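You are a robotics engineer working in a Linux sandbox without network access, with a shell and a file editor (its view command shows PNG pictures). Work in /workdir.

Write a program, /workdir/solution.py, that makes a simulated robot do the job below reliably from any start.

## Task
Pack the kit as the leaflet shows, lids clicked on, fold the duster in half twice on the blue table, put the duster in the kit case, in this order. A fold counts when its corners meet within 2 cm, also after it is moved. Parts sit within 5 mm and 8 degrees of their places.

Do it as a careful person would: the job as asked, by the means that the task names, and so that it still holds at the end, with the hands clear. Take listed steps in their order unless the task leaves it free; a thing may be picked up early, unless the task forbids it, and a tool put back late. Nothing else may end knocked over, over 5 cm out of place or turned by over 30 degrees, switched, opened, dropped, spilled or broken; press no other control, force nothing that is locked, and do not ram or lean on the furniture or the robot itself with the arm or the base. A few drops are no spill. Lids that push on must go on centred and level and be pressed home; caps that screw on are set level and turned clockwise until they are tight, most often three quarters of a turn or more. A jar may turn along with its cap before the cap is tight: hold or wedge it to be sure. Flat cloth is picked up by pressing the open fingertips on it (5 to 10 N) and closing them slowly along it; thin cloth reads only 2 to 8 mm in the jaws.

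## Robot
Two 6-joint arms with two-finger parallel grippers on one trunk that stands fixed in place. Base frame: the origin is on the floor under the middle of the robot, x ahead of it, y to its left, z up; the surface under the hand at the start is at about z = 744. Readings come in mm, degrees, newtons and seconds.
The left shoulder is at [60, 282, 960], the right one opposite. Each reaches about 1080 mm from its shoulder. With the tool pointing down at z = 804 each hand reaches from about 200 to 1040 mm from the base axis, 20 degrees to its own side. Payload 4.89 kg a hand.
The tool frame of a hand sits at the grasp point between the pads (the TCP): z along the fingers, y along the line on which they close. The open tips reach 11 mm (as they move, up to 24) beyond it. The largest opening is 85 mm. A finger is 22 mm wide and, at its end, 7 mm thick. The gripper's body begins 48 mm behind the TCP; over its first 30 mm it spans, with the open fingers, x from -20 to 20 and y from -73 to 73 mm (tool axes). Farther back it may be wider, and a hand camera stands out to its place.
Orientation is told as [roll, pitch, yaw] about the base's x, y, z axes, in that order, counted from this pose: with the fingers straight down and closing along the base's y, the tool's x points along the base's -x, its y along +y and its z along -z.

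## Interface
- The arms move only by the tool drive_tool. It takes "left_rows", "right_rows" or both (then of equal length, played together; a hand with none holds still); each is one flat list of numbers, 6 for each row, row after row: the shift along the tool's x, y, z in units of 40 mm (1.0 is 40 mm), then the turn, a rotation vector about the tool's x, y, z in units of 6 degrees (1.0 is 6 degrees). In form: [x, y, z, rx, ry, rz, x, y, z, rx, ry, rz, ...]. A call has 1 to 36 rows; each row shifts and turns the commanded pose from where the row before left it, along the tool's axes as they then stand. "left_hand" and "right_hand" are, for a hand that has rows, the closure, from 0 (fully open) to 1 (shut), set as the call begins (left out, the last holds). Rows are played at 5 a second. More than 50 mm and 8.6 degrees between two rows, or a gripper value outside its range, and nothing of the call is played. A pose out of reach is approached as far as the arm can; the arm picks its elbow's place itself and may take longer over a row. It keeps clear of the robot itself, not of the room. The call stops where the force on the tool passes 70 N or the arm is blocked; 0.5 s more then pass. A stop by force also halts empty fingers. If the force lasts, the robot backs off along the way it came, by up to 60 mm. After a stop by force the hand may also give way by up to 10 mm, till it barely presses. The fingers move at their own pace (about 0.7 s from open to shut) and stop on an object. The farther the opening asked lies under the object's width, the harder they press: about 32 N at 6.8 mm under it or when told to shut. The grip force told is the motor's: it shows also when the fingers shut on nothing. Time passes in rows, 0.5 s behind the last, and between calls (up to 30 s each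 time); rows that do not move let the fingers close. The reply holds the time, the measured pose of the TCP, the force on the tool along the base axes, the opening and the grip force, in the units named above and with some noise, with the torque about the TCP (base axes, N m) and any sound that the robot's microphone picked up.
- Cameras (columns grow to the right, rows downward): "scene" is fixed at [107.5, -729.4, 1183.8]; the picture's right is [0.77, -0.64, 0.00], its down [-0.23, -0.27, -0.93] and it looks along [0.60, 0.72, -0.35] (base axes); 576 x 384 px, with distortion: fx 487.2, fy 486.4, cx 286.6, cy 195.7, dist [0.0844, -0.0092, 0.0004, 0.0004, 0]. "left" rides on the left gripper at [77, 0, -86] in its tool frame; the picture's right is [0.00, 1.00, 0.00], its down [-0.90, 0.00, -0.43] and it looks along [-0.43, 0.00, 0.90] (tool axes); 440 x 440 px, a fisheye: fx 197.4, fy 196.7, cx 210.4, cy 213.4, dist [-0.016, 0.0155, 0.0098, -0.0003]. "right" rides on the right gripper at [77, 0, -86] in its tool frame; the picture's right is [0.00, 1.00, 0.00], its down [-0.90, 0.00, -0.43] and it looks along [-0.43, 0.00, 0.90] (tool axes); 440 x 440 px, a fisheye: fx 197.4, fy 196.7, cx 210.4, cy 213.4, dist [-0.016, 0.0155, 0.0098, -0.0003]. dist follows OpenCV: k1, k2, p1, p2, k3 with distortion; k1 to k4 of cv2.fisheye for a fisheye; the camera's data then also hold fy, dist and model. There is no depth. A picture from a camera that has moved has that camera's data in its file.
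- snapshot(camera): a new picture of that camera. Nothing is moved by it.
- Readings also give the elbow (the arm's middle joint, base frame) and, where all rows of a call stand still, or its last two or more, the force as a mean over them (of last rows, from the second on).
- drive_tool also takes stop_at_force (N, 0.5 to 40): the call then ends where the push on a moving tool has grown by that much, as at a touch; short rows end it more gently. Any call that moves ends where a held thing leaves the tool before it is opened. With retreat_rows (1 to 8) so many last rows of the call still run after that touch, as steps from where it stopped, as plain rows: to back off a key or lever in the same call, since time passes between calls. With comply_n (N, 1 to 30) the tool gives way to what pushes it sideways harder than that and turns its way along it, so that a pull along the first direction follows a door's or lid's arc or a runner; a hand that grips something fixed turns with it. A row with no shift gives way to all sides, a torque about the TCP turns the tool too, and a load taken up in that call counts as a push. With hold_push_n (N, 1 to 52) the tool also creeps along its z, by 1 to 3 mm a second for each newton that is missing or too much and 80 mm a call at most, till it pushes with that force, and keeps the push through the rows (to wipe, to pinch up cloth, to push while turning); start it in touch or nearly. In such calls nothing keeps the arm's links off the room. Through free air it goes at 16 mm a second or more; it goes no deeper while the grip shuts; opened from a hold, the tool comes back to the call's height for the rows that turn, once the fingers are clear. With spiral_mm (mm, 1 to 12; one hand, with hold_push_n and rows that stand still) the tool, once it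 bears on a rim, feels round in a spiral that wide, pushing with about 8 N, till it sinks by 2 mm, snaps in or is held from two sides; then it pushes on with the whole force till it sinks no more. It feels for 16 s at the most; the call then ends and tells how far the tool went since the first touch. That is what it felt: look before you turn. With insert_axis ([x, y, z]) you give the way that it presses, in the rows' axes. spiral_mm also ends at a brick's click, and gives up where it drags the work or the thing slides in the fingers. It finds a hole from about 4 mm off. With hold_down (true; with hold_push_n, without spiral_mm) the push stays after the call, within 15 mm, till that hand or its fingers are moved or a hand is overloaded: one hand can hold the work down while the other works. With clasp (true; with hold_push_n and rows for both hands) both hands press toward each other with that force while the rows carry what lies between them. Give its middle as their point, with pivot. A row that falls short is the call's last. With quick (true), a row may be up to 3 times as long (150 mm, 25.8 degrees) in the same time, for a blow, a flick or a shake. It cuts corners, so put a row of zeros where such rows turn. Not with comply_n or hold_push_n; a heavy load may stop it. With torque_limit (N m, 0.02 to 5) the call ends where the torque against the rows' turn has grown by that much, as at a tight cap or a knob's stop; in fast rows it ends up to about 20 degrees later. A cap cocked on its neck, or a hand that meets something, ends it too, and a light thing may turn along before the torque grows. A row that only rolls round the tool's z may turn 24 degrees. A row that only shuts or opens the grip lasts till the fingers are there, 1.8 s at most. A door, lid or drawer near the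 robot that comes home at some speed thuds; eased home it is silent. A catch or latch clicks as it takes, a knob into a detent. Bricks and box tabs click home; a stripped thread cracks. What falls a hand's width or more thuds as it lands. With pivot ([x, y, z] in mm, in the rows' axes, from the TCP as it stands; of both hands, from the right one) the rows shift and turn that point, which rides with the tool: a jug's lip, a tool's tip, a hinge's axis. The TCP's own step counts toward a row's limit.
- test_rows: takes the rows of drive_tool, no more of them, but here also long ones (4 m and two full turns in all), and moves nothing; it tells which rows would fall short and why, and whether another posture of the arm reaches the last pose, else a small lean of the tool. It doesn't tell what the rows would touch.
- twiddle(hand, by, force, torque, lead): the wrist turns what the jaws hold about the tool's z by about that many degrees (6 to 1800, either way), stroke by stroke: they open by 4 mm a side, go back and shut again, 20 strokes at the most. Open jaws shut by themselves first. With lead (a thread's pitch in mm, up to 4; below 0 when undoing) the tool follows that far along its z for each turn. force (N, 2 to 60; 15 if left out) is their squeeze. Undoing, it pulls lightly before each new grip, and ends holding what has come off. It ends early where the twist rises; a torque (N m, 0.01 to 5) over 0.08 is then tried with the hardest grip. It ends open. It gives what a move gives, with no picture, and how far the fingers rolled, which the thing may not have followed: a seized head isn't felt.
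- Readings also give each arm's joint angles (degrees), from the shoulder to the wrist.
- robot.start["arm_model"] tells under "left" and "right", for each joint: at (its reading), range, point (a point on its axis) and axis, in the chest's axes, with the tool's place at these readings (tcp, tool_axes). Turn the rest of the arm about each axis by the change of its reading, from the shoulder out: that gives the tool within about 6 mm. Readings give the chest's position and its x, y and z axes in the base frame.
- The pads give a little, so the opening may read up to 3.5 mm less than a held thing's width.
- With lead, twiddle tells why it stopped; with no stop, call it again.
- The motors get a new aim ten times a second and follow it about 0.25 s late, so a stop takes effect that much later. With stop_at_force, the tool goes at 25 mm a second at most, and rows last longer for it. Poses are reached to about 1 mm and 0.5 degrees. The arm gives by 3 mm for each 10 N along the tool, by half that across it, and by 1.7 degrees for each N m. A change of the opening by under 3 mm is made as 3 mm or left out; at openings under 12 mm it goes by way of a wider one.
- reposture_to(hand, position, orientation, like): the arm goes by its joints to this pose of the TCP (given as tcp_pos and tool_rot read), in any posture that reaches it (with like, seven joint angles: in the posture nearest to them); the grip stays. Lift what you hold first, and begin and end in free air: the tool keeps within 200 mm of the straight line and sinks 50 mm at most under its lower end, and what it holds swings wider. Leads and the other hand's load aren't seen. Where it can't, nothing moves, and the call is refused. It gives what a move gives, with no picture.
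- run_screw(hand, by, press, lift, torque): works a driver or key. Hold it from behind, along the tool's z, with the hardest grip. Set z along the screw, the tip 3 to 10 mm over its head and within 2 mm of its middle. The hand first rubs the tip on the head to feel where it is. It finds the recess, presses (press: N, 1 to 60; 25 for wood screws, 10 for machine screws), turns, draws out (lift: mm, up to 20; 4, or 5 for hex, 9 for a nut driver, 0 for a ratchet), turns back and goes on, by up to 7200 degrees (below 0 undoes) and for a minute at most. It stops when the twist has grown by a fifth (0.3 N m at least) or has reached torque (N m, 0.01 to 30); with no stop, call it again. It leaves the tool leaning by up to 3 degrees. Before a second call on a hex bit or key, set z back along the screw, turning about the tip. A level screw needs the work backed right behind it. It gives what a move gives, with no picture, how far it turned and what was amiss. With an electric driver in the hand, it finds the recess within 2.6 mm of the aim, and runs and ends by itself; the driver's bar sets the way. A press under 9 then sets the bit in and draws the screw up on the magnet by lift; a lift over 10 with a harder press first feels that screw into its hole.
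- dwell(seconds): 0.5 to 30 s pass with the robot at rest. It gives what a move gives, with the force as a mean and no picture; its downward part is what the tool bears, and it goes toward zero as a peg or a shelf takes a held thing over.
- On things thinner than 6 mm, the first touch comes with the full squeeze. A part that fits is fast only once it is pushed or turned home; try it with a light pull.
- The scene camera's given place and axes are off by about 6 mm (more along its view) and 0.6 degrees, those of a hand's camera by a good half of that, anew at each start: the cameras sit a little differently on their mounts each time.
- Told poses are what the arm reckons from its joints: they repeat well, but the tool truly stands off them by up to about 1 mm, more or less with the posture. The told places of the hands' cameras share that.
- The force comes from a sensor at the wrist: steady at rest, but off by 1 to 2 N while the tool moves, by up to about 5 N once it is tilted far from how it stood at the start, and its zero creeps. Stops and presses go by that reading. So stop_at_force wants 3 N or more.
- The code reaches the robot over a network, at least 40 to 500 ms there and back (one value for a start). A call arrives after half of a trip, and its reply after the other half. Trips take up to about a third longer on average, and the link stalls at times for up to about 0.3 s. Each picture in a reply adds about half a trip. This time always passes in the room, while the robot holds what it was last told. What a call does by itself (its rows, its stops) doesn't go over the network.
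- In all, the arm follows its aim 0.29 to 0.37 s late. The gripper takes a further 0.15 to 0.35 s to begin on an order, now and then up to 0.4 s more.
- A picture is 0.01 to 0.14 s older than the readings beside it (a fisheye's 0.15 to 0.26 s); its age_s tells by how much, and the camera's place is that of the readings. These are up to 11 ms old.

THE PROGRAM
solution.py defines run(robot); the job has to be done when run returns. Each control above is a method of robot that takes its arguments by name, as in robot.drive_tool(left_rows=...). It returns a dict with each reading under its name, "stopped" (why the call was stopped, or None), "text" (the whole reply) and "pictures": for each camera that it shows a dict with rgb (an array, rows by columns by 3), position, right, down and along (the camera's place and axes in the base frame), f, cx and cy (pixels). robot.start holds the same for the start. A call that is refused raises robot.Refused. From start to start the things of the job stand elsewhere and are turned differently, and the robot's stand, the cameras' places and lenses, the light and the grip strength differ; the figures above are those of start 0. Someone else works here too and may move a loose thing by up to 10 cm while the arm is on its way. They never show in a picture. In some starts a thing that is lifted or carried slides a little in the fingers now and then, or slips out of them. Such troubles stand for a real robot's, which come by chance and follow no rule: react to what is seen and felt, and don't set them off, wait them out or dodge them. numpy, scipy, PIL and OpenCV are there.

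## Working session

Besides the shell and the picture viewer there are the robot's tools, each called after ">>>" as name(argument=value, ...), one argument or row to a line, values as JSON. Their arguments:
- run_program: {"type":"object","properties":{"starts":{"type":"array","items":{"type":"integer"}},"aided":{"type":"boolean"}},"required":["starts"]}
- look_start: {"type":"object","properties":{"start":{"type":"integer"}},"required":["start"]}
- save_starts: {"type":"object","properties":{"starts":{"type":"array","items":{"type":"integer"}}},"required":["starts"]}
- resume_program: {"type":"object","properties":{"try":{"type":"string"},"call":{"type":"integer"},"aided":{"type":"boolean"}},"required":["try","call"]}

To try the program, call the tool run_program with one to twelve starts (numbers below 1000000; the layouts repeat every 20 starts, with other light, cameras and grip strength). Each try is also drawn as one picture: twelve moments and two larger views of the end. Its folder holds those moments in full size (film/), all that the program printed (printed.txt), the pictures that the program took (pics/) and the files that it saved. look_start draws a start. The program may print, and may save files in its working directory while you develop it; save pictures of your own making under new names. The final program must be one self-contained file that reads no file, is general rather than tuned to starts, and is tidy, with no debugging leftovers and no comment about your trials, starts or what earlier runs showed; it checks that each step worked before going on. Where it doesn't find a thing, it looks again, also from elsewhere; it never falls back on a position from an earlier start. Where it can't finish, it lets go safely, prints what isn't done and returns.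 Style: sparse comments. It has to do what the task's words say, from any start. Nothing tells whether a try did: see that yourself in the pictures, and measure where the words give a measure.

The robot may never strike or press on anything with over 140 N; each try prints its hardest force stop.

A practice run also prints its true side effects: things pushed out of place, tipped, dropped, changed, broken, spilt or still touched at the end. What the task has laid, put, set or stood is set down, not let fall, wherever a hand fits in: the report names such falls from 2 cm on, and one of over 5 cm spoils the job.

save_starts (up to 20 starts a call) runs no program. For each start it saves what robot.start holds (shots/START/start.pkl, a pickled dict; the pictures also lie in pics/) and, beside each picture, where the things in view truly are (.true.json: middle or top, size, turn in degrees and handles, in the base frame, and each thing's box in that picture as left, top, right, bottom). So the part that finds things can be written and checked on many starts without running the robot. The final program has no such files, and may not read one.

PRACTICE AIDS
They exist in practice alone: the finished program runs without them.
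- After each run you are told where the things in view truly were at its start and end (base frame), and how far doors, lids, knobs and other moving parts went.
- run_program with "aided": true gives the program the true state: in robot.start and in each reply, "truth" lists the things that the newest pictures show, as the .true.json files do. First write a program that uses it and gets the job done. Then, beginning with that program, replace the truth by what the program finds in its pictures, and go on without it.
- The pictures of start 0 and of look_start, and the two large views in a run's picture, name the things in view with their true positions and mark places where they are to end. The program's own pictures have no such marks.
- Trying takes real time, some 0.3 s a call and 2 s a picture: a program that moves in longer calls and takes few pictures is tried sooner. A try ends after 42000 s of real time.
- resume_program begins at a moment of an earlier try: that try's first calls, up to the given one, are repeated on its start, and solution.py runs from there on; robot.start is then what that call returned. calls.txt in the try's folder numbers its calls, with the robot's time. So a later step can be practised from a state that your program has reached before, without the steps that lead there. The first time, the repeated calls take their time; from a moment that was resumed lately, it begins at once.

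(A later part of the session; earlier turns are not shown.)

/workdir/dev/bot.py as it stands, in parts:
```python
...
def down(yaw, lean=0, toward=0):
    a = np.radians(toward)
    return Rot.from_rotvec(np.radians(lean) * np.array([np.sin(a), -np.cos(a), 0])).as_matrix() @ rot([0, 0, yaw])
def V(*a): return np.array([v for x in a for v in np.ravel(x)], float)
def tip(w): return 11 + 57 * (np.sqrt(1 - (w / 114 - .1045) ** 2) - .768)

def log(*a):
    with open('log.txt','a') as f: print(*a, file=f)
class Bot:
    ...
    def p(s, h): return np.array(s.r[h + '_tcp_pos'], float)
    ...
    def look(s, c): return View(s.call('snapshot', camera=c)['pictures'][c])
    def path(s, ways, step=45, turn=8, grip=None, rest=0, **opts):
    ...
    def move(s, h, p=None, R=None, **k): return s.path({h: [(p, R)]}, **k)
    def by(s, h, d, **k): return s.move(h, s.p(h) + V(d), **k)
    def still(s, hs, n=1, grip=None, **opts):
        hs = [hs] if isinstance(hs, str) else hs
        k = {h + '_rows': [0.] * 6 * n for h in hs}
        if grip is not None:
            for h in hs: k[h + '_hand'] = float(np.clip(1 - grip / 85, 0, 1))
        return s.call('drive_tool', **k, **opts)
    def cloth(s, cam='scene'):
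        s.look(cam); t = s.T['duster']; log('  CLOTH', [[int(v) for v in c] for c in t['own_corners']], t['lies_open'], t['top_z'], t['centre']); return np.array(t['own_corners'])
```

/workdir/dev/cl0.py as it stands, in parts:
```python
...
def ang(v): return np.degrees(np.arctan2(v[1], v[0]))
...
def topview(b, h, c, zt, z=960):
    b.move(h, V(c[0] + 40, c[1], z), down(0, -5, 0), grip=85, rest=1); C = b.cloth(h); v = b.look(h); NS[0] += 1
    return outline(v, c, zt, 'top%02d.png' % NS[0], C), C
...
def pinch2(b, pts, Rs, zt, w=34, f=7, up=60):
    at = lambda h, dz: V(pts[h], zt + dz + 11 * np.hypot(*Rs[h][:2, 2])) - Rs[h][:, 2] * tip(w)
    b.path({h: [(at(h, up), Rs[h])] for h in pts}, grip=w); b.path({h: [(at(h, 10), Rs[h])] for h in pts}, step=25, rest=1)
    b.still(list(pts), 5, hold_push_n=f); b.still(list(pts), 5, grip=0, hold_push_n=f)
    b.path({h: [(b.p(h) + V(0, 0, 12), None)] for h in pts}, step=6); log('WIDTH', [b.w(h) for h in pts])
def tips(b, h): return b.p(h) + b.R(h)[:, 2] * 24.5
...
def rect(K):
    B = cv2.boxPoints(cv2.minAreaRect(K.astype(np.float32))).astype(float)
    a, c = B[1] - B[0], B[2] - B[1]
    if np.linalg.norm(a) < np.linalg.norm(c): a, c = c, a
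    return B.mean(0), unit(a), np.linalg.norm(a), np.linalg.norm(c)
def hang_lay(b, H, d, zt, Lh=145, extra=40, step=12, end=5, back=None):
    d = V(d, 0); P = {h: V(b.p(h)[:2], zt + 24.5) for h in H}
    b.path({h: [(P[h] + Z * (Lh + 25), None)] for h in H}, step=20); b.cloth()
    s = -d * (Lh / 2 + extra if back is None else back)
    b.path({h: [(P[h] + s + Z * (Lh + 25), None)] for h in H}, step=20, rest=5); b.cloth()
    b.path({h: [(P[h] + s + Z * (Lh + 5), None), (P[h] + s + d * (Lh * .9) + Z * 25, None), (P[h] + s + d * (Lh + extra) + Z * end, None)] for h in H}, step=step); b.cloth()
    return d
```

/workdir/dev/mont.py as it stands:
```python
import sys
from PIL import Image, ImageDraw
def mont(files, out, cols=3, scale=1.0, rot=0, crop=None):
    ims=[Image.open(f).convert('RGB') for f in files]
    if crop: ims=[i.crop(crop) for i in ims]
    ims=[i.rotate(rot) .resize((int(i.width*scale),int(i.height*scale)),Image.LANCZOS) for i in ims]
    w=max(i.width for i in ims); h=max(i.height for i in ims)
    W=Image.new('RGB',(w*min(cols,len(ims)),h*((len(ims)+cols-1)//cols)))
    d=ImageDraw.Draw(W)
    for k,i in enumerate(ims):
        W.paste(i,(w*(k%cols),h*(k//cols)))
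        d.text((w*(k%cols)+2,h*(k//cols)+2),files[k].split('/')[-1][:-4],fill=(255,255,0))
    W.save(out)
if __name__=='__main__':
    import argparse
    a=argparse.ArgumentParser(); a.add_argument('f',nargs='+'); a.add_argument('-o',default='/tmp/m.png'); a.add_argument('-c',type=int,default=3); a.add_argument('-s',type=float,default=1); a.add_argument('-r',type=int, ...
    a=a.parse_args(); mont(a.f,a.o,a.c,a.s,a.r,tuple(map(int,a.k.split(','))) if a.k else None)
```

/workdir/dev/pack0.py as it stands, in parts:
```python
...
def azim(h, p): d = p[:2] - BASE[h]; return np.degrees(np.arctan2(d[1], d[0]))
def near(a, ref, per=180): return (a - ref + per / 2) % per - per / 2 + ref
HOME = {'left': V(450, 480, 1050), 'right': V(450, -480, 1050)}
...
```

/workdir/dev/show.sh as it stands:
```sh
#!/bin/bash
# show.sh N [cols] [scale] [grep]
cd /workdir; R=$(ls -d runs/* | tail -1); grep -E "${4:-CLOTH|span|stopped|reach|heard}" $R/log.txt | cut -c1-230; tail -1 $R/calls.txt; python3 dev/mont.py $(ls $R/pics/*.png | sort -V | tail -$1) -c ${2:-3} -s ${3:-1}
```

```bash
cd /workdir; cat > solution.py <<'EOF'
import sys; sys.path.insert(0, '/workdir/dev')
from cl0 import *
def run(robot):
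    b = Bot(robot); zt = 744; H = ['left', 'right']
    K, C = topview(b, 'left', [650, 130], zt)
    m, a, l, w = rect(K); log(m, a, l, w); a *= np.sign(a[1]); e = V(a[1], -a[0])
    Rs = {'left': down(ang(e) + 180, -5, ang(e)), 'right': down(ang(e), 22, ang(e))}
    src = {'left': m + e * (w / 2 - 14), 'right': m - e * (w / 2 - 14)}
    b.path({'left': [(V(src['left'], 900), down(-90)), (V(src['left'], 870), down(ang(e) - 180, -5, ang(e)))], 'right': [(V(480, -100, 950), Rs['right']), (V(src['right'] - e * 60, 870), Rs['right'])]})
    pinch2(b, src, Rs, zt, w=50); b.cloth()
    d = hang_lay(b, H, a, zt)
    b.still(H, 3, grip=30); b.cloth()
    b.path({h: [(b.p(h) + Z * 80, None)] for h in H}, step=15)
    b.move('left', V(600, 450, 950), down(-90))
    K, C = topview(b, 'right', [650, 130], zt)
EOF
```

```text
(no output)
```

>>> resume_program(
  try="016_start0",
  call=305,
  aided=true,
)

```text
start 0: the program ran to its end; ended at 643 s after 23 calls; force stops 0; side effects: none; picture: runs/018_start0/film.png
truly, at the start (base frame, mm): kit case middle [675.0, -247.0, 755.0], turned -24.0 degrees; cleaner bottle middle [567.0, 92.0, 788.0], turned -39.0 degrees; suede brush middle [522.0, 364.0, 760.0], turned -90.0 degrees; brown cream jar middle [545.0, 181.0, 763.0], turned 136.0 degrees; black cream jar middle [627.0, -17.0, 763.0], turned -140.0 degrees; bottle cap middle [759.0, 98.0, 755.0], turned -77.0 degrees; brown jar lid middle [510.0, 271.0, 750.0], turned 9.0 degrees; black jar lid middle [748.0, 8.0, 750.0], turned -51.0 degrees; duster middle [761.0, 336.0, 765.0], its own corners [[684.0, 399.0, 749.0], [746.0, 334.0, 745.0], [716.0, 282.0, 745.0], [852.0, 423.0, 745.0]], 28% lying open; blue table top [781.0,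 -2.0, 744.0], turned -87.0 degrees; kit case top [657.0, -286.0, 748.0], turned -24.0 degrees
truly, at the end (base frame, mm): kit case middle [671.0, -248.0, 755.0], turned -26.0 degrees; cleaner bottle middle [626.0, -123.0, 797.0], turned -21.0 degrees; suede brush middle [794.0, -205.0, 769.0], turned -25.0 degrees; brown cream jar middle [680.0, -149.0, 772.0], turned 146.0 degrees; black cream jar middle [740.0, -178.0, 772.0], turned -125.0 degrees; bottle cap middle [626.0, -123.0, 835.0], turned -73.0 degrees; brown jar lid middle [680.0, -149.0, 789.0], turned 9.0 degrees; black jar lid middle [740.0, -178.0, 789.0], turned -53.0 degrees; duster middle [660.0, 143.0, 750.0], its own corners [[725.0, 76.0, 757.0], [724.0, 77.0, 756.0], [719.0, 58.0, 754.0], [719.0, 95.0, 745.0]], 27% lying open; blue table top [781.0, -2.0, 744.0], turned -87.0 degrees; kit case top [652.0, -286.0, 748.0], turned -26.0 degrees
```

```bash
cd /workdir; dev/show.sh 9 3 .7 "CLOTH|WIDTH|stopped|reach|heard|itself|short"; R=$(ls -d runs/* | tail -1); python3 dev/mont.py $R/top*.png -c 2 -s 1.2 -k 120,120,480,480 -o /tmp/a.png
```

```text
  CLOTH [[724, -11, 745], [722, -10, 745], [726, 284, 745], [730, 284, 749]] 0.51 758.0 [658.0, 138.0, 747.0]
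WIDTH [3.9, 3.1]
  CLOTH [[726, 15, 745], [723, 16, 745], [726, 265, 745], [726, 265, 750]] 0.42 770.0 [659.0, 140.0, 749.0]
  CLOTH [[720, 117, 796], [718, 131, 793], [706, 126, 768], [727, 140, 780]] 0.08 930.0 [658.0, 133.0, 855.0]
  CLOTH [[719, 16, 796], [717, 26, 793], [707, 24, 768], [727, 37, 782]] 0.08 929.0 [656.0, 25.0, 854.0]
  CLOTH [[729, 86, 757], [728, 88, 756], [723, 68, 755], [719, 103, 745]] 0.25 766.0 [661.0, 150.0, 750.0]
  CLOTH [[725, 75, 757], [724, 77, 756], [718, 58, 754], [719, 95, 745]] 0.26 765.0 [660.0, 141.0, 750.0]
  CLOTH [[725, 76, 757], [724, 77, 756], [719, 58, 754], [719, 95, 745]] 0.27 767.0 [660.0, 143.0, 750.0]
328 643.1 s snapshot
```

```bash
cd /workdir; R=$(ls -d runs/* | tail -1); cut -c1-260 $R/log.txt; python3 dev/mont.py $R/pics/*scene.png -c 3 -s 1.3 -k 0,0,400,330
```

```text
601.7 [0.9] {'left_hand': 0.0} l [690.7, 130.3, 960.3] [-0.1, 5.0, 0.1] F[-0.2, 0.2, 0.0] w85.0 g0
  CLOTH [[724, -11, 745], [722, -10, 745], [726, 284, 745], [730, 284, 749]] 0.51 758.0 [658.0, 138.0, 747.0]
[655.31774902 134.36550903] [0.02311528 0.99973281] 300.1683684202041 146.8682210019592
608.0 [3.9] {} l [713.6, 132.7, 869.0] [0.1, -5.2, 178.5] F[-0.3, -0.8, 0.4] w85.0 g0 r [537.5, 136.6, 868.9] [-0.2, -21.8, -1.4] F[-0.6, 1.3, -1.4] w30.0 g0
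609.9 [1.3] {'left_hand': 0.4117647058823529, 'right_hand': 0.4117647058823529} l [715.7, 133.1, 825.8] [-0.3, -4.9, 178.6] F[0.1, -0.5, 0.2] w50.3 g0 r [588.2, 136.1, 827.7] [0.3, -22.1, -1.5] F[-0.4, 1.2, -1.8] w49.9 g0
611.5 [2.4] {} l [716.9, 132.6, 775.9] [-0.3, -5.0, 178.6] F[0.1, -0.6, 0.5] w50.3 g0 r [587.9, 136.0, 777.6] [0.3, -22.1, -1.5] F[-0.5, 1.0, -1.5] w49.9 g0
613.3 [6.9] {'hold_push_n': 7} l [716.8, 133.0, 768.8] [0.0, -5.1, 178.5] F[-1.8, -1.1, 7.5] w50.7 g1 r [593.5, 137.0, 768.5] [0.3, -22.0, -1.5] F[-2.8, 0.7, 8.6] w50.7 g3
619.9 [38.7] {'left_hand': 1.0, 'right_hand': 1.0, 'hold_push_n': 7} l [716.4, 132.4, 772.2] [0.0, -4.6, 178.7] F[-0.1, -1.9, 6.0] w3.9 g32 r [593.9, 138.0, 772.0] [0.3, -22.3, -1.5] F[0.3, 2.9, 7.8] w6.6 g3
621.8 [10.2] {} l [716.3, 133.3, 780.9] [-0.1, -4.8, 178.7] F[-0.5, -0.9, -0.4] w3.9 g32 r [592.9, 136.2, 777.6] [-0.3, -21.9, -1.3] F[0.1, 0.6, -2.9] w3.1 g32
WIDTH [3.9, 3.1]
  CLOTH [[726, 15, 745], [723, 16, 745], [726, 265, 745], [726, 265, 750]] 0.42 770.0 [659.0, 140.0, 749.0]
624.5 [13.5] {} l [716.1, 133.2, 938.3] [-0.1, -4.9, 178.7] F[-0.5, -0.2, -0.7] w3.9 g32 r [592.6, 135.1, 938.9] [-0.3, -21.9, -1.3] F[0.0, 1.4, -2.0] w3.1 g31
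  CLOTH [[720, 117, 796], [718, 131, 793], [706, 126, 768], [727, 140, 780]] 0.08 930.0 [658.0, 133.0, 855.0]
627.7 [14.5] {} l [713.8, 21.0, 938.8] [0.1, -5.1, 178.7] F[-0.4, -0.9, 0.2] w3.9 g32 r [590.9, 24.4, 938.1] [-0.3, -21.9, -1.3] F[0.3, 0.9, -1.8] w3.1 g32
  CLOTH [[719, 16, 796], [717, 26, 793], [707, 24, 768], [727, 37, 782]] 0.08 929.0 [656.0, 25.0, 854.0]
633.3 [27.1] {} l [719.0, 206.2, 774.0] [0.3, -5.0, 178.6] F[-1.3, -2.2, 2.8] w3.9 g32 r [594.4, 208.4, 774.3] [-0.3, -22.0, -1.3] F[0.2, -0.3, -0.5] w3.1 g32
  CLOTH [[729, 86, 757], [728, 88, 756], [723, 68, 755], [719, 103, 745]] 0.25 766.0 [661.0, 150.0, 750.0]
635.5 [8.5] {'left_hand': 0.6470588235294117, 'right_hand': 0.6470588235294117} l [719.0, 206.2, 773.5] [0.3, -5.0, 178.7] F[0.1, -1.1, 1.6] w30.0 g0 r [594.3, 208.4, 774.3] [-0.3, -22.0, -1.3] F[-0.6, -0.1, -1.5] w30.0 g0
  CLOTH [[725, 75, 757], [724, 77, 756], [718, 58, 754], [719, 95, 745]] 0.26 765.0 [660.0, 141.0, 750.0]
637.9 [2.9] {} l [718.8, 206.1, 853.3] [0.2, -5.0, 178.7] F[-0.2, -0.3, -0.3] w30.0 g0 r [594.8, 208.1, 854.3] [-0.3, -22.0, -1.3] F[0.1, 0.5, -2.5] w30.0 g0
641.0 [1.7] {} l [600.1, 449.2, 950.4] [0.2, -0.1, -90.1] F[-0.2, -1.2, -0.2] w30.0 g0
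642.9 [1.1] {'right_hand': 0.0} r [690.1, 129.6, 960.0] [0.1, 5.1, 0.3] F[0.0, 0.1, -0.5] w85.0 g0
  CLOTH [[725, 76, 757], [724, 77, 756], [719, 58, 754], [719, 95, 745]] 0.27 767.0 [660.0, 143.0, 750.0]
```

View /tmp/m.png

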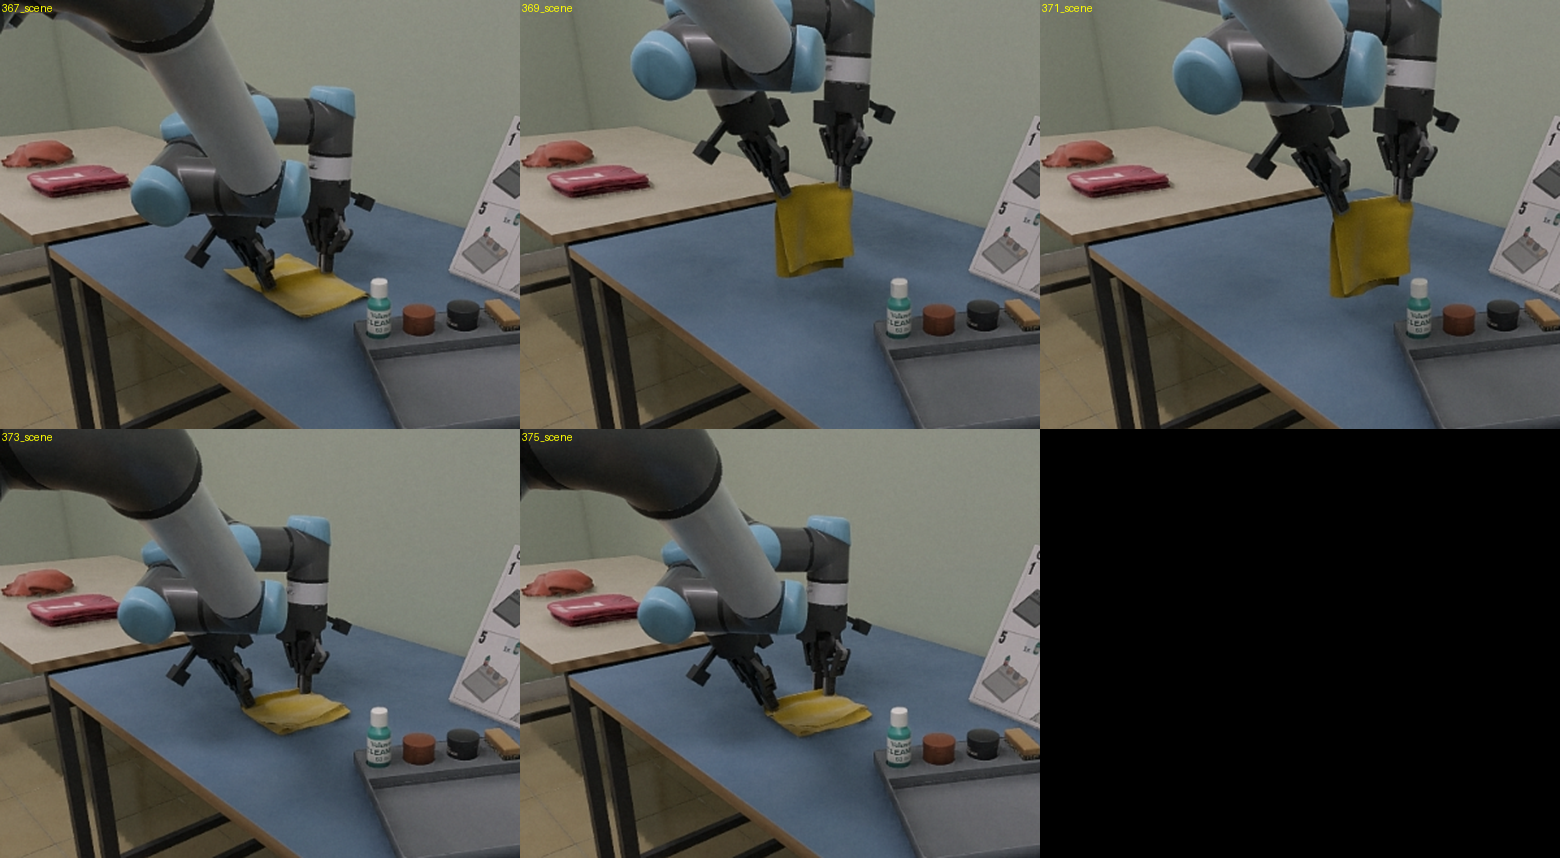

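View /tmp/a.png

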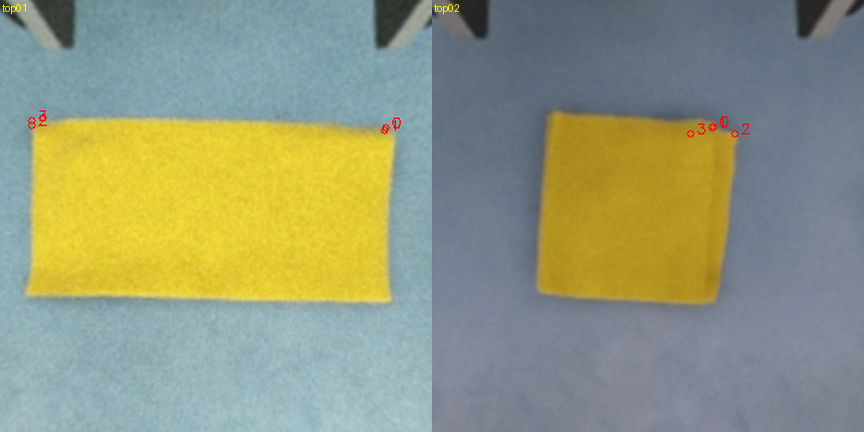

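```bash
cd /workdir; tail -24 runs/018_start0/calls.txt | tr '\n' ';'
```

```text
305 600.4 s snapshot;306 601.7 s drive_tool;307 601.8 s snapshot;308 602.0 s snapshot;309 608.0 s drive_tool;310 609.9 s drive_tool;311 611.5 s drive_tool;312 613.3 s drive_tool;313 619.9 s drive_tool;314 621.8 s drive_tool;315 621.9 s snapshot;316 624.5 s drive_tool;317 624.7 s snapshot;318 627.7 s drive_tool;319 627.8 s snapshot;320 633.3 s drive_tool;321 633.4 s snapshot;322 635.5 s drive_tool;323 635.6 s snapshot;324 637.9 s drive_tool;325 641.0 s drive_tool;326 642.9 s drive_tool;327 643.0 s snapshot;328 643.1 s snapshot;
```

```bash
cd /workdir; cat > solution.py <<'EOF'
import sys; sys.path.insert(0, '/workdir/dev')
from cl0 import *
def run(robot):
    b = Bot(robot); zt = 744; H = ['left', 'right']
    P = {h: V(b.p(h)[:2], zt + 24.5) for h in H}; d = V(0.023, 1, 0)
    def go(s, z, **k): b.path({h: [(P[h] + d * s + Z * z, None)] for h in H}, **k); b.cloth()
    go(-130, 165, step=20, rest=3)
    go(-80, 135, step=12)
    go(-20, 115, step=12)
    go(30, 80, step=12)
    go(100, 22, step=12)
    go(125, 8, step=12)
    b.still(H, 3, grip=30); b.cloth()
    b.path({h: [(b.p(h) + Z * 80, None)] for h in H}, step=15)
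    b.move('right', V(450, -300, 950), down(0))
    K, C = topview(b, 'left', [650, 190], zt)
EOF
```

```text
(no output)
```

>>> resume_program(
  try="018_start0",
  call=317,
  aided=true,
)

```text
start 0: the program ran to its end; ended at 652 s after 19 calls; force stops 0; side effects: none; picture: runs/019_start0/film.png
truly, at the start (base frame, mm): kit case middle [675.0, -247.0, 755.0], turned -24.0 degrees; cleaner bottle middle [567.0, 92.0, 788.0], turned -39.0 degrees; suede brush middle [522.0, 364.0, 760.0], turned -90.0 degrees; brown cream jar middle [545.0, 181.0, 763.0], turned 136.0 degrees; black cream jar middle [627.0, -17.0, 763.0], turned -140.0 degrees; bottle cap middle [759.0, 98.0, 755.0], turned -77.0 degrees; brown jar lid middle [510.0, 271.0, 750.0], turned 9.0 degrees; black jar lid middle [748.0, 8.0, 750.0], turned -51.0 degrees; duster middle [761.0, 336.0, 765.0], its own corners [[684.0, 399.0, 749.0], [746.0, 334.0, 745.0], [716.0, 282.0, 745.0], [852.0, 423.0, 745.0]], 28% lying open; blue table top [781.0, -2.0, 744.0], turned -87.0 degrees; kit case top [657.0, -286.0, 748.0], turned -24.0 degrees
truly, at the end (base frame, mm): kit case middle [671.0, -248.0, 755.0], turned -26.0 degrees; cleaner bottle middle [626.0, -123.0, 797.0], turned -21.0 degrees; suede brush middle [794.0, -205.0, 769.0], turned -25.0 degrees; brown cream jar middle [680.0, -149.0, 772.0], turned 146.0 degrees; black cream jar middle [740.0, -178.0, 772.0], turned -125.0 degrees; bottle cap middle [626.0, -123.0, 835.0], turned -73.0 degrees; brown jar lid middle [680.0, -149.0, 789.0], turned 9.0 degrees; black jar lid middle [740.0, -178.0, 789.0], turned -53.0 degrees; duster middle [658.0, 190.0, 750.0], its own corners [[720.0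, 117.0, 749.0], [718.0, 116.0, 749.0], [712.0, 105.0, 748.0], [726.0, 120.0, 749.0]], 26% lying open; blue table top [781.0, -2.0, 744.0], turned -87.0 degrees; kit case top [652.0, -286.0, 748.0], turned -26.0 degrees
```

```bash
cd /workdir; R=$(ls -d runs/* | tail -1); grep -E "CLOTH|reach|stopped" $R/log.txt | cut -c1-200;  python3 dev/mont.py $R/pics/*scene.png -c 4 -s 1.6 -k 120,130,340,280; python3 dev/mont.py $R/top*.png -c 2 -s 1.2 -k 120,120,480,480 -o /tmp/a.png
```

```text
  CLOTH [[719, 4, 792], [717, 9, 789], [707, 8, 763], [727, 21, 778]] 0.07 924.0 [656.0, 8.0, 849.0]
  CLOTH [[718, 47, 761], [717, 50, 758], [706, 35, 747], [726, 68, 746]] 0.07 895.0 [656.0, 55.0, 820.0]
  CLOTH [[726, 77, 746], [723, 76, 745], [717, 60, 745], [730, 78, 747]] 0.12 875.0 [658.0, 101.0, 803.0]
  CLOTH [[729, 83, 746], [727, 83, 746], [719, 71, 745], [732, 88, 747]] 0.18 841.0 [659.0, 135.0, 779.0]
636.6 [9.8] {} l [718.5, 223.0, 797.8] [-0.3, -4.9, 179.2] F[-0.4, -0.8, 0.8] w3.9 g32 r [595.3, 235.3, 790.5] [-0.1, -22.2, -1.4] F[0.1, -0.1, -2.0] w3.1 g32 left hand out of reach, approached as far
  CLOTH [[725, 111, 748], [722, 111, 748], [715, 100, 748], [729, 115, 748]] 0.23 786.0 [659.0, 181.0, 753.0]
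638.0 [6.1] {} l [717.7, 231.5, 791.6] [-0.4, -5.0, 180.0] F[-0.6, -1.0, 0.5] w3.9 g31 r [595.0, 248.2, 784.5] [-0.1, -22.2, -1.4] F[0.7, -0.4, 0.0] w3.1 g32 left hand out of reach, approached as far 
  CLOTH [[720, 117, 749], [718, 117, 749], [712, 105, 749], [726, 120, 749]] 0.24 780.0 [657.0, 189.0, 752.0]
  CLOTH [[720, 117, 749], [718, 116, 749], [712, 105, 748], [726, 120, 749]] 0.26 772.0 [658.0, 190.0, 750.0]
  CLOTH [[720, 117, 749], [718, 116, 749], [712, 105, 748], [726, 120, 749]] 0.26 771.0 [658.0, 190.0, 750.0]
```

```bash
cd /workdir
tail -1 runs/019_start0/calls.txt; cat > solution.py <<'EOF'
import sys; sys.path.insert(0, '/workdir/dev')
from cl0 import *
def run(robot):
    b = Bot(robot); zt = 744; h = 'right'
    b.move('left', HOME['left'], down(0))
    K, C = topview(b, 'right', [620, 190], zt)
    y0 = K[np.abs(K[:, 0] - 657) < 20, 1].min(); log(y0)
    pinch2(b, {h: V(657, y0 + 30)}, {h: down(0)}, zt, w=50); b.cloth(); b.look(h)
    b.by(h, V(0, 0, 160), step=15); b.cloth()
    a = np.radians(-26); ex = V(np.cos(a), np.sin(a)); c = V(652, -286); zf = 748
    R = down(-26 - 90); d = -ex
    b.move(h, V(b.p(h)[:2] - V(40, 60), zt + 290), step=30)
    b.move(h, V(c - d * 110, zt + 290), R, step=25); b.cloth()
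    def go(s, z, **k): b.move(h, V(c + d * s, zf + 24.5 + z), **k); b.cloth()
    go(-105, 150, step=20, rest=3); go(-70, 105, step=12); go(-20, 75, step=12); go(30, 30, step=12); go(55, 8, step=12)
    b.still(h, 3, hold_push_n=4); b.still(h, 4, grip=55, hold_push_n=4); b.cloth(); b.by(h, Z * 100, step=15)
    K, C = topview(b, h, c, zt)
EOF
```

```text
336 651.9 s snapshot
```

>>> resume_program(
  try="019_start0",
  call=336,
  aided=true,
)

```text
start 0: the program ran to its end; ended at 699 s after 33 calls; force stops 0; side effects: none; picture: runs/020_start0/film.png
truly, at the start (base frame, mm): kit case middle [675.0, -247.0, 755.0], turned -24.0 degrees; cleaner bottle middle [567.0, 92.0, 788.0], turned -39.0 degrees; suede brush middle [522.0, 364.0, 760.0], turned -90.0 degrees; brown cream jar middle [545.0, 181.0, 763.0], turned 136.0 degrees; black cream jar middle [627.0, -17.0, 763.0], turned -140.0 degrees; bottle cap middle [759.0, 98.0, 755.0], turned -77.0 degrees; brown jar lid middle [510.0, 271.0, 750.0], turned 9.0 degrees; black jar lid middle [748.0, 8.0, 750.0], turned -51.0 degrees; duster middle [761.0, 336.0, 765.0], its own corners [[684.0, 399.0, 749.0], [746.0, 334.0, 745.0], [716.0, 282.0, 745.0], [852.0, 423.0, 745.0]], 28% lying open; blue table top [781.0, -2.0, 744.0], turned -87.0 degrees; kit case top [657.0, -286.0, 748.0], turned -24.0 degrees
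truly, at the end (base frame, mm): kit case middle [671.0, -248.0, 755.0], turned -26.0 degrees; cleaner bottle middle [626.0, -123.0, 797.0], turned -21.0 degrees; suede brush middle [794.0, -205.0, 769.0], turned -25.0 degrees; brown cream jar middle [680.0, -149.0, 772.0], turned 146.0 degrees; black cream jar middle [740.0, -178.0, 772.0], turned -125.0 degrees; bottle cap middle [626.0, -123.0, 835.0], turned -73.0 degrees; brown jar lid middle [680.0, -149.0, 789.0], turned 9.0 degrees; black jar lid middle [740.0, -178.0, 789.0], turned -53.0 degrees; duster middle [635.0, -275.0, 755.0], its own corners [[549.0, -298.0, 750.0], [549.0, -297.0, 749.0], [546.0, -285.0, 749.0], [550.0, -313.0, 751.0]], 24% lying open; blue table top [781.0, -2.0, 744.0], turned -87.0 degrees; kit case top [652.0, -286.0, 748.0], turned -26.0 degrees; kit leaflet middle [1003.0, -207.0, 880.0], turned -91.0 degrees
```

```bash
cd /workdir; R=$(ls -d runs/* | tail -1); grep -E "CLOTH|reach|stopped|WIDTH" $R/log.txt | cut -c1-200;  python3 dev/mont.py $(ls $R/pics/*scene.png | tail -9) -c 3 -s 1.1 -k 130,40,530,360; python3 dev/mont.py $R/top*.png -c 2 -s 1.2 -k 120,120,480,480 -o /tmp/a.png
```

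```text
  CLOTH [[720, 117, 749], [718, 116, 749], [712, 105, 748], [726, 120, 749]] 0.26 771.0 [658.0, 190.0, 750.0]
WIDTH [8.6]
  CLOTH [[716, 118, 786], [703, 107, 760], [695, 104, 745], [717, 108, 745]] 0.22 791.0 [657.0, 175.0, 754.0]
  CLOTH [[712, 114, 936], [705, 107, 927], [691, 103, 907], [709, 102, 897]] 0.09 947.0 [653.0, 143.0, 878.0]
  CLOTH [[701, -358, 1033], [703, -340, 1018], [708, -330, 1008], [693, -343, 989]] 0.09 1044.0 [754.0, -329.0, 973.0]
  CLOTH [[696, -355, 920], [698, -338, 906], [703, -327, 896], [688, -340, 877]] 0.09 932.0 [750.0, -328.0, 861.0]
  CLOTH [[664, -338, 874], [666, -321, 861], [671, -311, 851], [657, -324, 831]] 0.1 886.0 [718.0, -312.0, 816.0]
  CLOTH [[621, -315, 836], [622, -305, 824], [625, -293, 818], [612, -306, 799]] 0.16 855.0 [685.0, -297.0, 792.0]
  CLOTH [[580, -296, 778], [581, -295, 769], [578, -285, 761], [573, -306, 749]] 0.22 809.0 [654.0, -284.0, 765.0]
  CLOTH [[560, -287, 757], [559, -287, 751], [555, -279, 749], [551, -309, 751]] 0.23 789.0 [636.0, -276.0, 756.0]
  CLOTH [[549, -298, 750], [549, -297, 749], [546, -285, 749], [550, -313, 751]] 0.24 777.0 [635.0, -275.0, 755.0]
  CLOTH [[549, -298, 750], [549, -297, 749], [546, -285, 749], [550, -313, 751]] 0.24 777.0 [635.0, -275.0, 755.0]
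```

View /tmp/m.png

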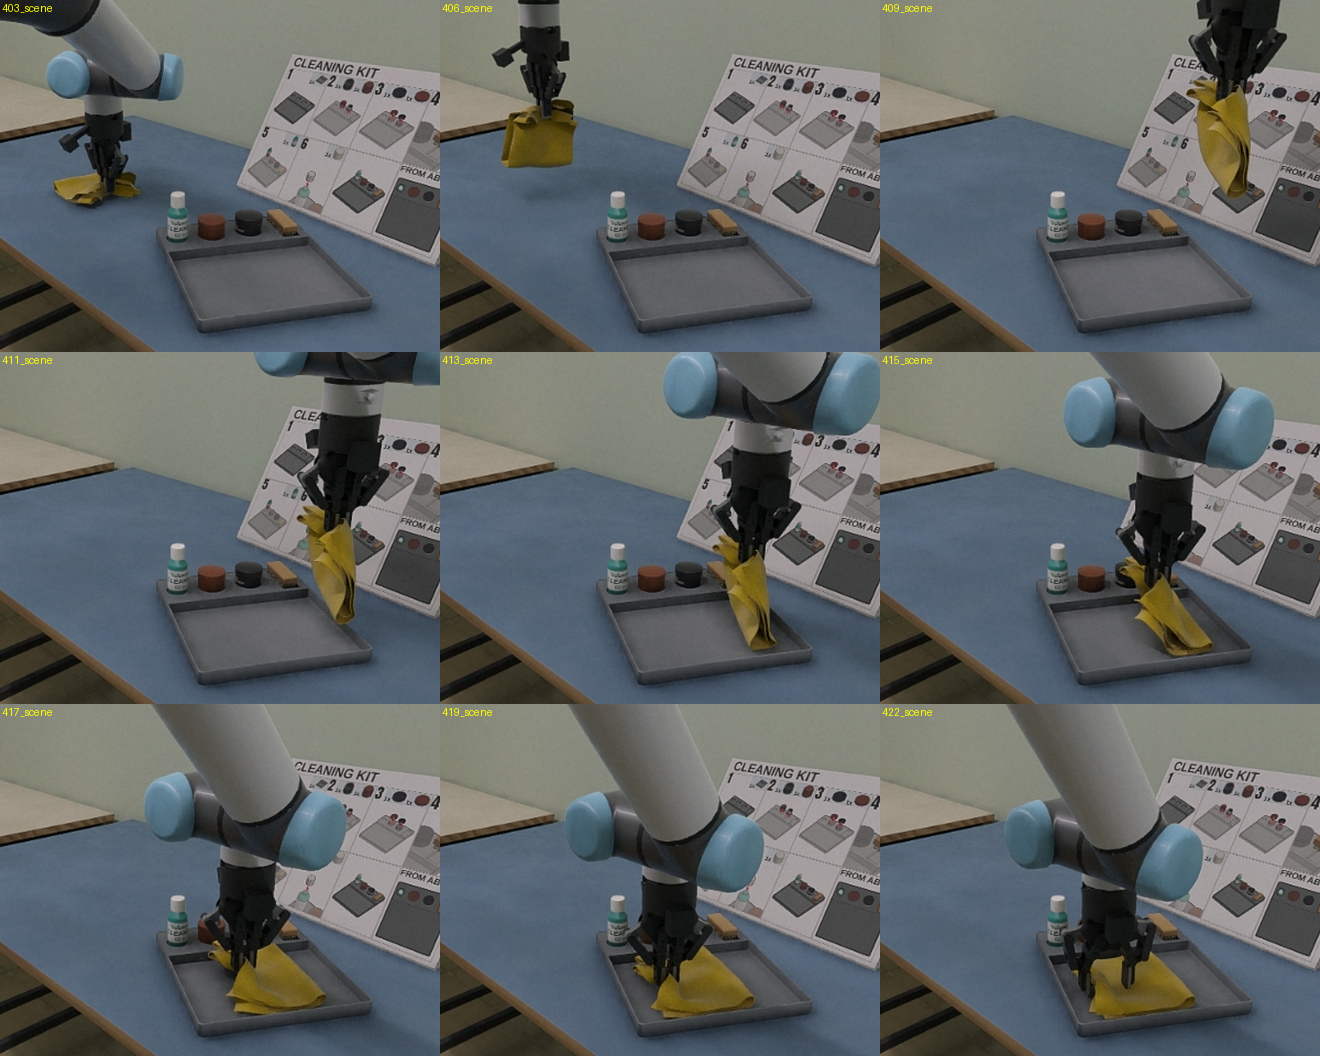

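View /tmp/a.png

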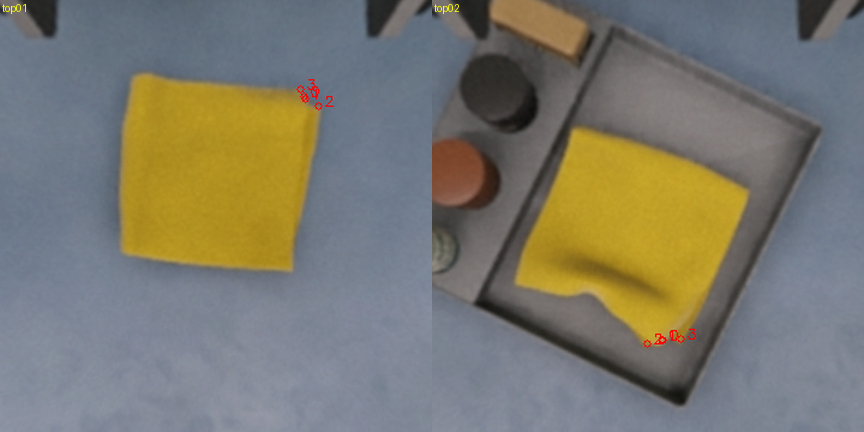

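```bash
cd /workdir
cat >> dev/cl0.py <<'EOF'
def edge_pinch(b, h, p, out, zt, w=38, lean=20, f=5, gap=3, yaw=None):
    """p on the edge, out = outward unit; outer fingertip lands gap outside the edge"""
    R = down(near(ang(out) + 90, azim(h, p)) if yaw is None else yaw, lean, ang(-out)); z = R[:, 2]
    o = R[:, 1] * np.sign(R[:2, 1] @ out)
    at = lambda dz: V(p + out * gap, zt + dz + 7 * np.sin(np.radians(lean))) - o * w / 2 - z * tip(w)
    b.move(h, at(70), R, grip=w); b.move(h, at(12), R, step=25, rest=1)
    b.by(h, -Z * 20, step=3, stop_at_force=3); b.look(h)
    b.still(h, 2, hold_push_n=f); b.still(h, 5, grip=0, hold_push_n=f); log('WIDTH', b.w(h))
    return R
EOF
cat > solution.py <<'EOF'
import sys; sys.path.insert(0, '/workdir/dev')
from cl0 import *
def run(robot):
    b = Bot(robot); zt = 744; h = 'left'
    K, C = topview(b, h, [650, 190], zt)
    y0 = K[np.abs(K[:, 0] - 657) < 20, 1].max(); log(y0)
    R = edge_pinch(b, h, V(657, y0), V(0, 1), zt); b.cloth(); b.look(h)
    R2 = down(0, 45, -90); p = V(657, y0 - 15); d = V(0, 1)
    def go(s, z, R, **k): b.move(h, V(p + d * s, zt + z) - R[:, 2] * 24.5, R, **k); b.cloth()
    go(-15, 50, R2, step=12); go(-70, 170, R2, step=15); go(-130, 170, R2, step=25, rest=2)
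    go(-110, 125, R2, step=12); go(-70, 90, R2, step=12); go(-20, 45, R2, step=12); go(20, 14, R2, step=12)
    b.still(h, 3, grip=30); b.cloth(); b.by(h, V(0, 30, 25), step=10); b.by(h, Z * 80)
    K, C = topview(b, h, [650, 190], zt)
EOF
```

```text
(no output)
```

>>> resume_program(
  try="019_start0",
  call=336,
  aided=true,
)

```text
start 0: the program ran to its end; ended at 686 s after 32 calls; force stops 0; side effects: none; picture: runs/021_start0/film.png
truly, at the start (base frame, mm): kit case middle [675.0, -247.0, 755.0], turned -24.0 degrees; cleaner bottle middle [567.0, 92.0, 788.0], turned -39.0 degrees; suede brush middle [522.0, 364.0, 760.0], turned -90.0 degrees; brown cream jar middle [545.0, 181.0, 763.0], turned 136.0 degrees; black cream jar middle [627.0, -17.0, 763.0], turned -140.0 degrees; bottle cap middle [759.0, 98.0, 755.0], turned -77.0 degrees; brown jar lid middle [510.0, 271.0, 750.0], turned 9.0 degrees; black jar lid middle [748.0, 8.0, 750.0], turned -51.0 degrees; duster middle [761.0, 336.0, 765.0], its own corners [[684.0, 399.0, 749.0], [746.0, 334.0, 745.0], [716.0, 282.0, 745.0], [852.0, 423.0, 745.0]], 28% lying open; blue table top [781.0, -2.0, 744.0], turned -87.0 degrees; kit case top [657.0, -286.0, 748.0], turned -24.0 degrees
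truly, at the end (base frame, mm): kit case middle [671.0, -248.0, 755.0], turned -26.0 degrees; cleaner bottle middle [626.0, -123.0, 797.0], turned -21.0 degrees; suede brush middle [794.0, -205.0, 769.0], turned -25.0 degrees; brown cream jar middle [680.0, -149.0, 772.0], turned 146.0 degrees; black cream jar middle [740.0, -178.0, 772.0], turned -125.0 degrees; bottle cap middle [626.0, -123.0, 835.0], turned -73.0 degrees; brown jar lid middle [680.0, -149.0, 789.0], turned 9.0 degrees; black jar lid middle [740.0, -178.0, 789.0], turned -53.0 degrees; duster middle [650.0, 217.0, 754.0], its own corners [[705.0, 146.0, 756.0], [700.0, 155.0, 745.0], [702.0, 159.0, 754.0], [700.0, 170.0, 745.0]], 24% lying open; blue table top [781.0, -2.0, 744.0], turned -87.0 degrees; kit case top [652.0, -286.0, 748.0], turned -26.0 degrees
```

```bash
cd /workdir; R=$(ls -d runs/* | tail -1); grep -E "CLOTH|reach|stopped|WIDTH" $R/log.txt | cut -c1-200;  python3 dev/mont.py $(ls $R/pics/*scene.png | tail -9) -c 3 -s 1.6 -k 90,70,350,270; python3 dev/mont.py $R/top*.png -c 2 -s 1.2 -k 120,120,480,480 -o /tmp/a.png
```

```text
  CLOTH [[720, 117, 749], [718, 116, 749], [712, 105, 748], [726, 120, 749]] 0.26 771.0 [658.0, 190.0, 750.0]
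659.7 [3.2] {'stop_at_force': 3} l [657.1, 256.9, 774.6] [-20.0, 0.1, 0.2] F[1.0, -0.8, 0.6] w38.2 g0 stopped in row 6 (left hand): the force on the tool changed by as much as was asked; the c
WIDTH 3.9
  CLOTH [[722, 127, 749], [720, 127, 749], [714, 108, 750], [728, 123, 749]] 0.25 777.0 [659.0, 195.0, 750.0]
  CLOTH [[723, 129, 749], [720, 128, 749], [714, 109, 751], [728, 124, 748]] 0.23 807.0 [658.0, 191.0, 761.0]
  CLOTH [[707, 144, 793], [707, 150, 791], [706, 161, 764], [693, 211, 768]] 0.11 929.0 [656.0, 173.0, 853.0]
  CLOTH [[705, 85, 794], [706, 91, 791], [704, 106, 764], [694, 151, 769]] 0.11 929.0 [655.0, 113.0, 853.0]
  CLOTH [[698, 100, 748], [697, 102, 745], [703, 129, 757], [694, 160, 745]] 0.12 885.0 [653.0, 129.0, 812.0]
  CLOTH [[705, 96, 745], [690, 104, 745], [701, 141, 750], [693, 160, 745]] 0.17 849.0 [652.0, 152.0, 787.0]
  CLOTH [[703, 109, 749], [692, 113, 745], [701, 144, 749], [694, 163, 745]] 0.21 804.0 [650.0, 182.0, 766.0]
  CLOTH [[707, 148, 754], [700, 156, 745], [702, 160, 755], [700, 171, 745]] 0.23 774.0 [650.0, 217.0, 754.0]
  CLOTH [[705, 145, 756], [700, 155, 745], [702, 159, 754], [700, 170, 745]] 0.24 773.0 [650.0, 217.0, 754.0]
  CLOTH [[705, 146, 756], [700, 155, 745], [702, 159, 754], [700, 170, 745]] 0.24 773.0 [650.0, 217.0, 754.0]
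```

View /tmp/m.png

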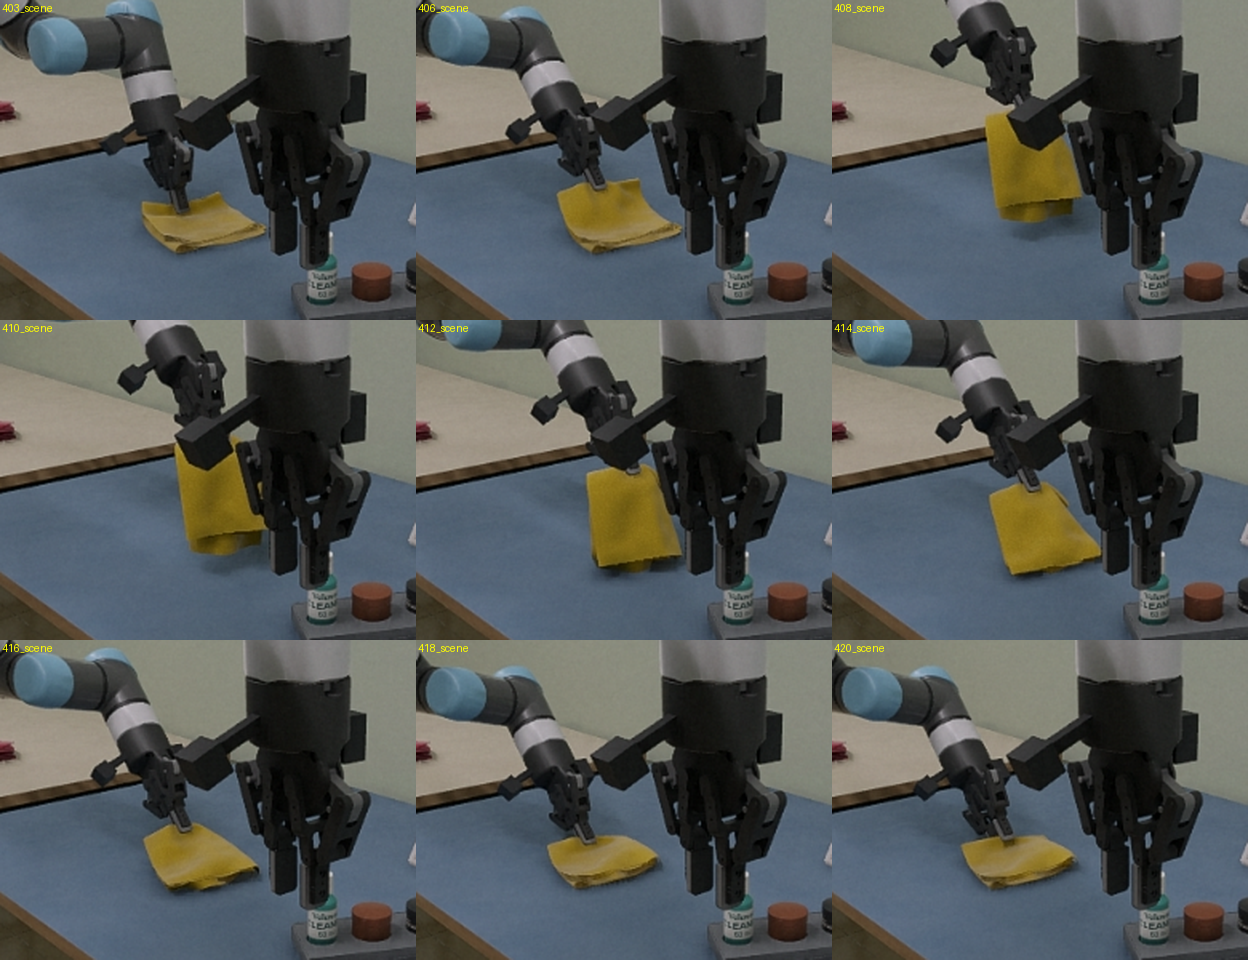

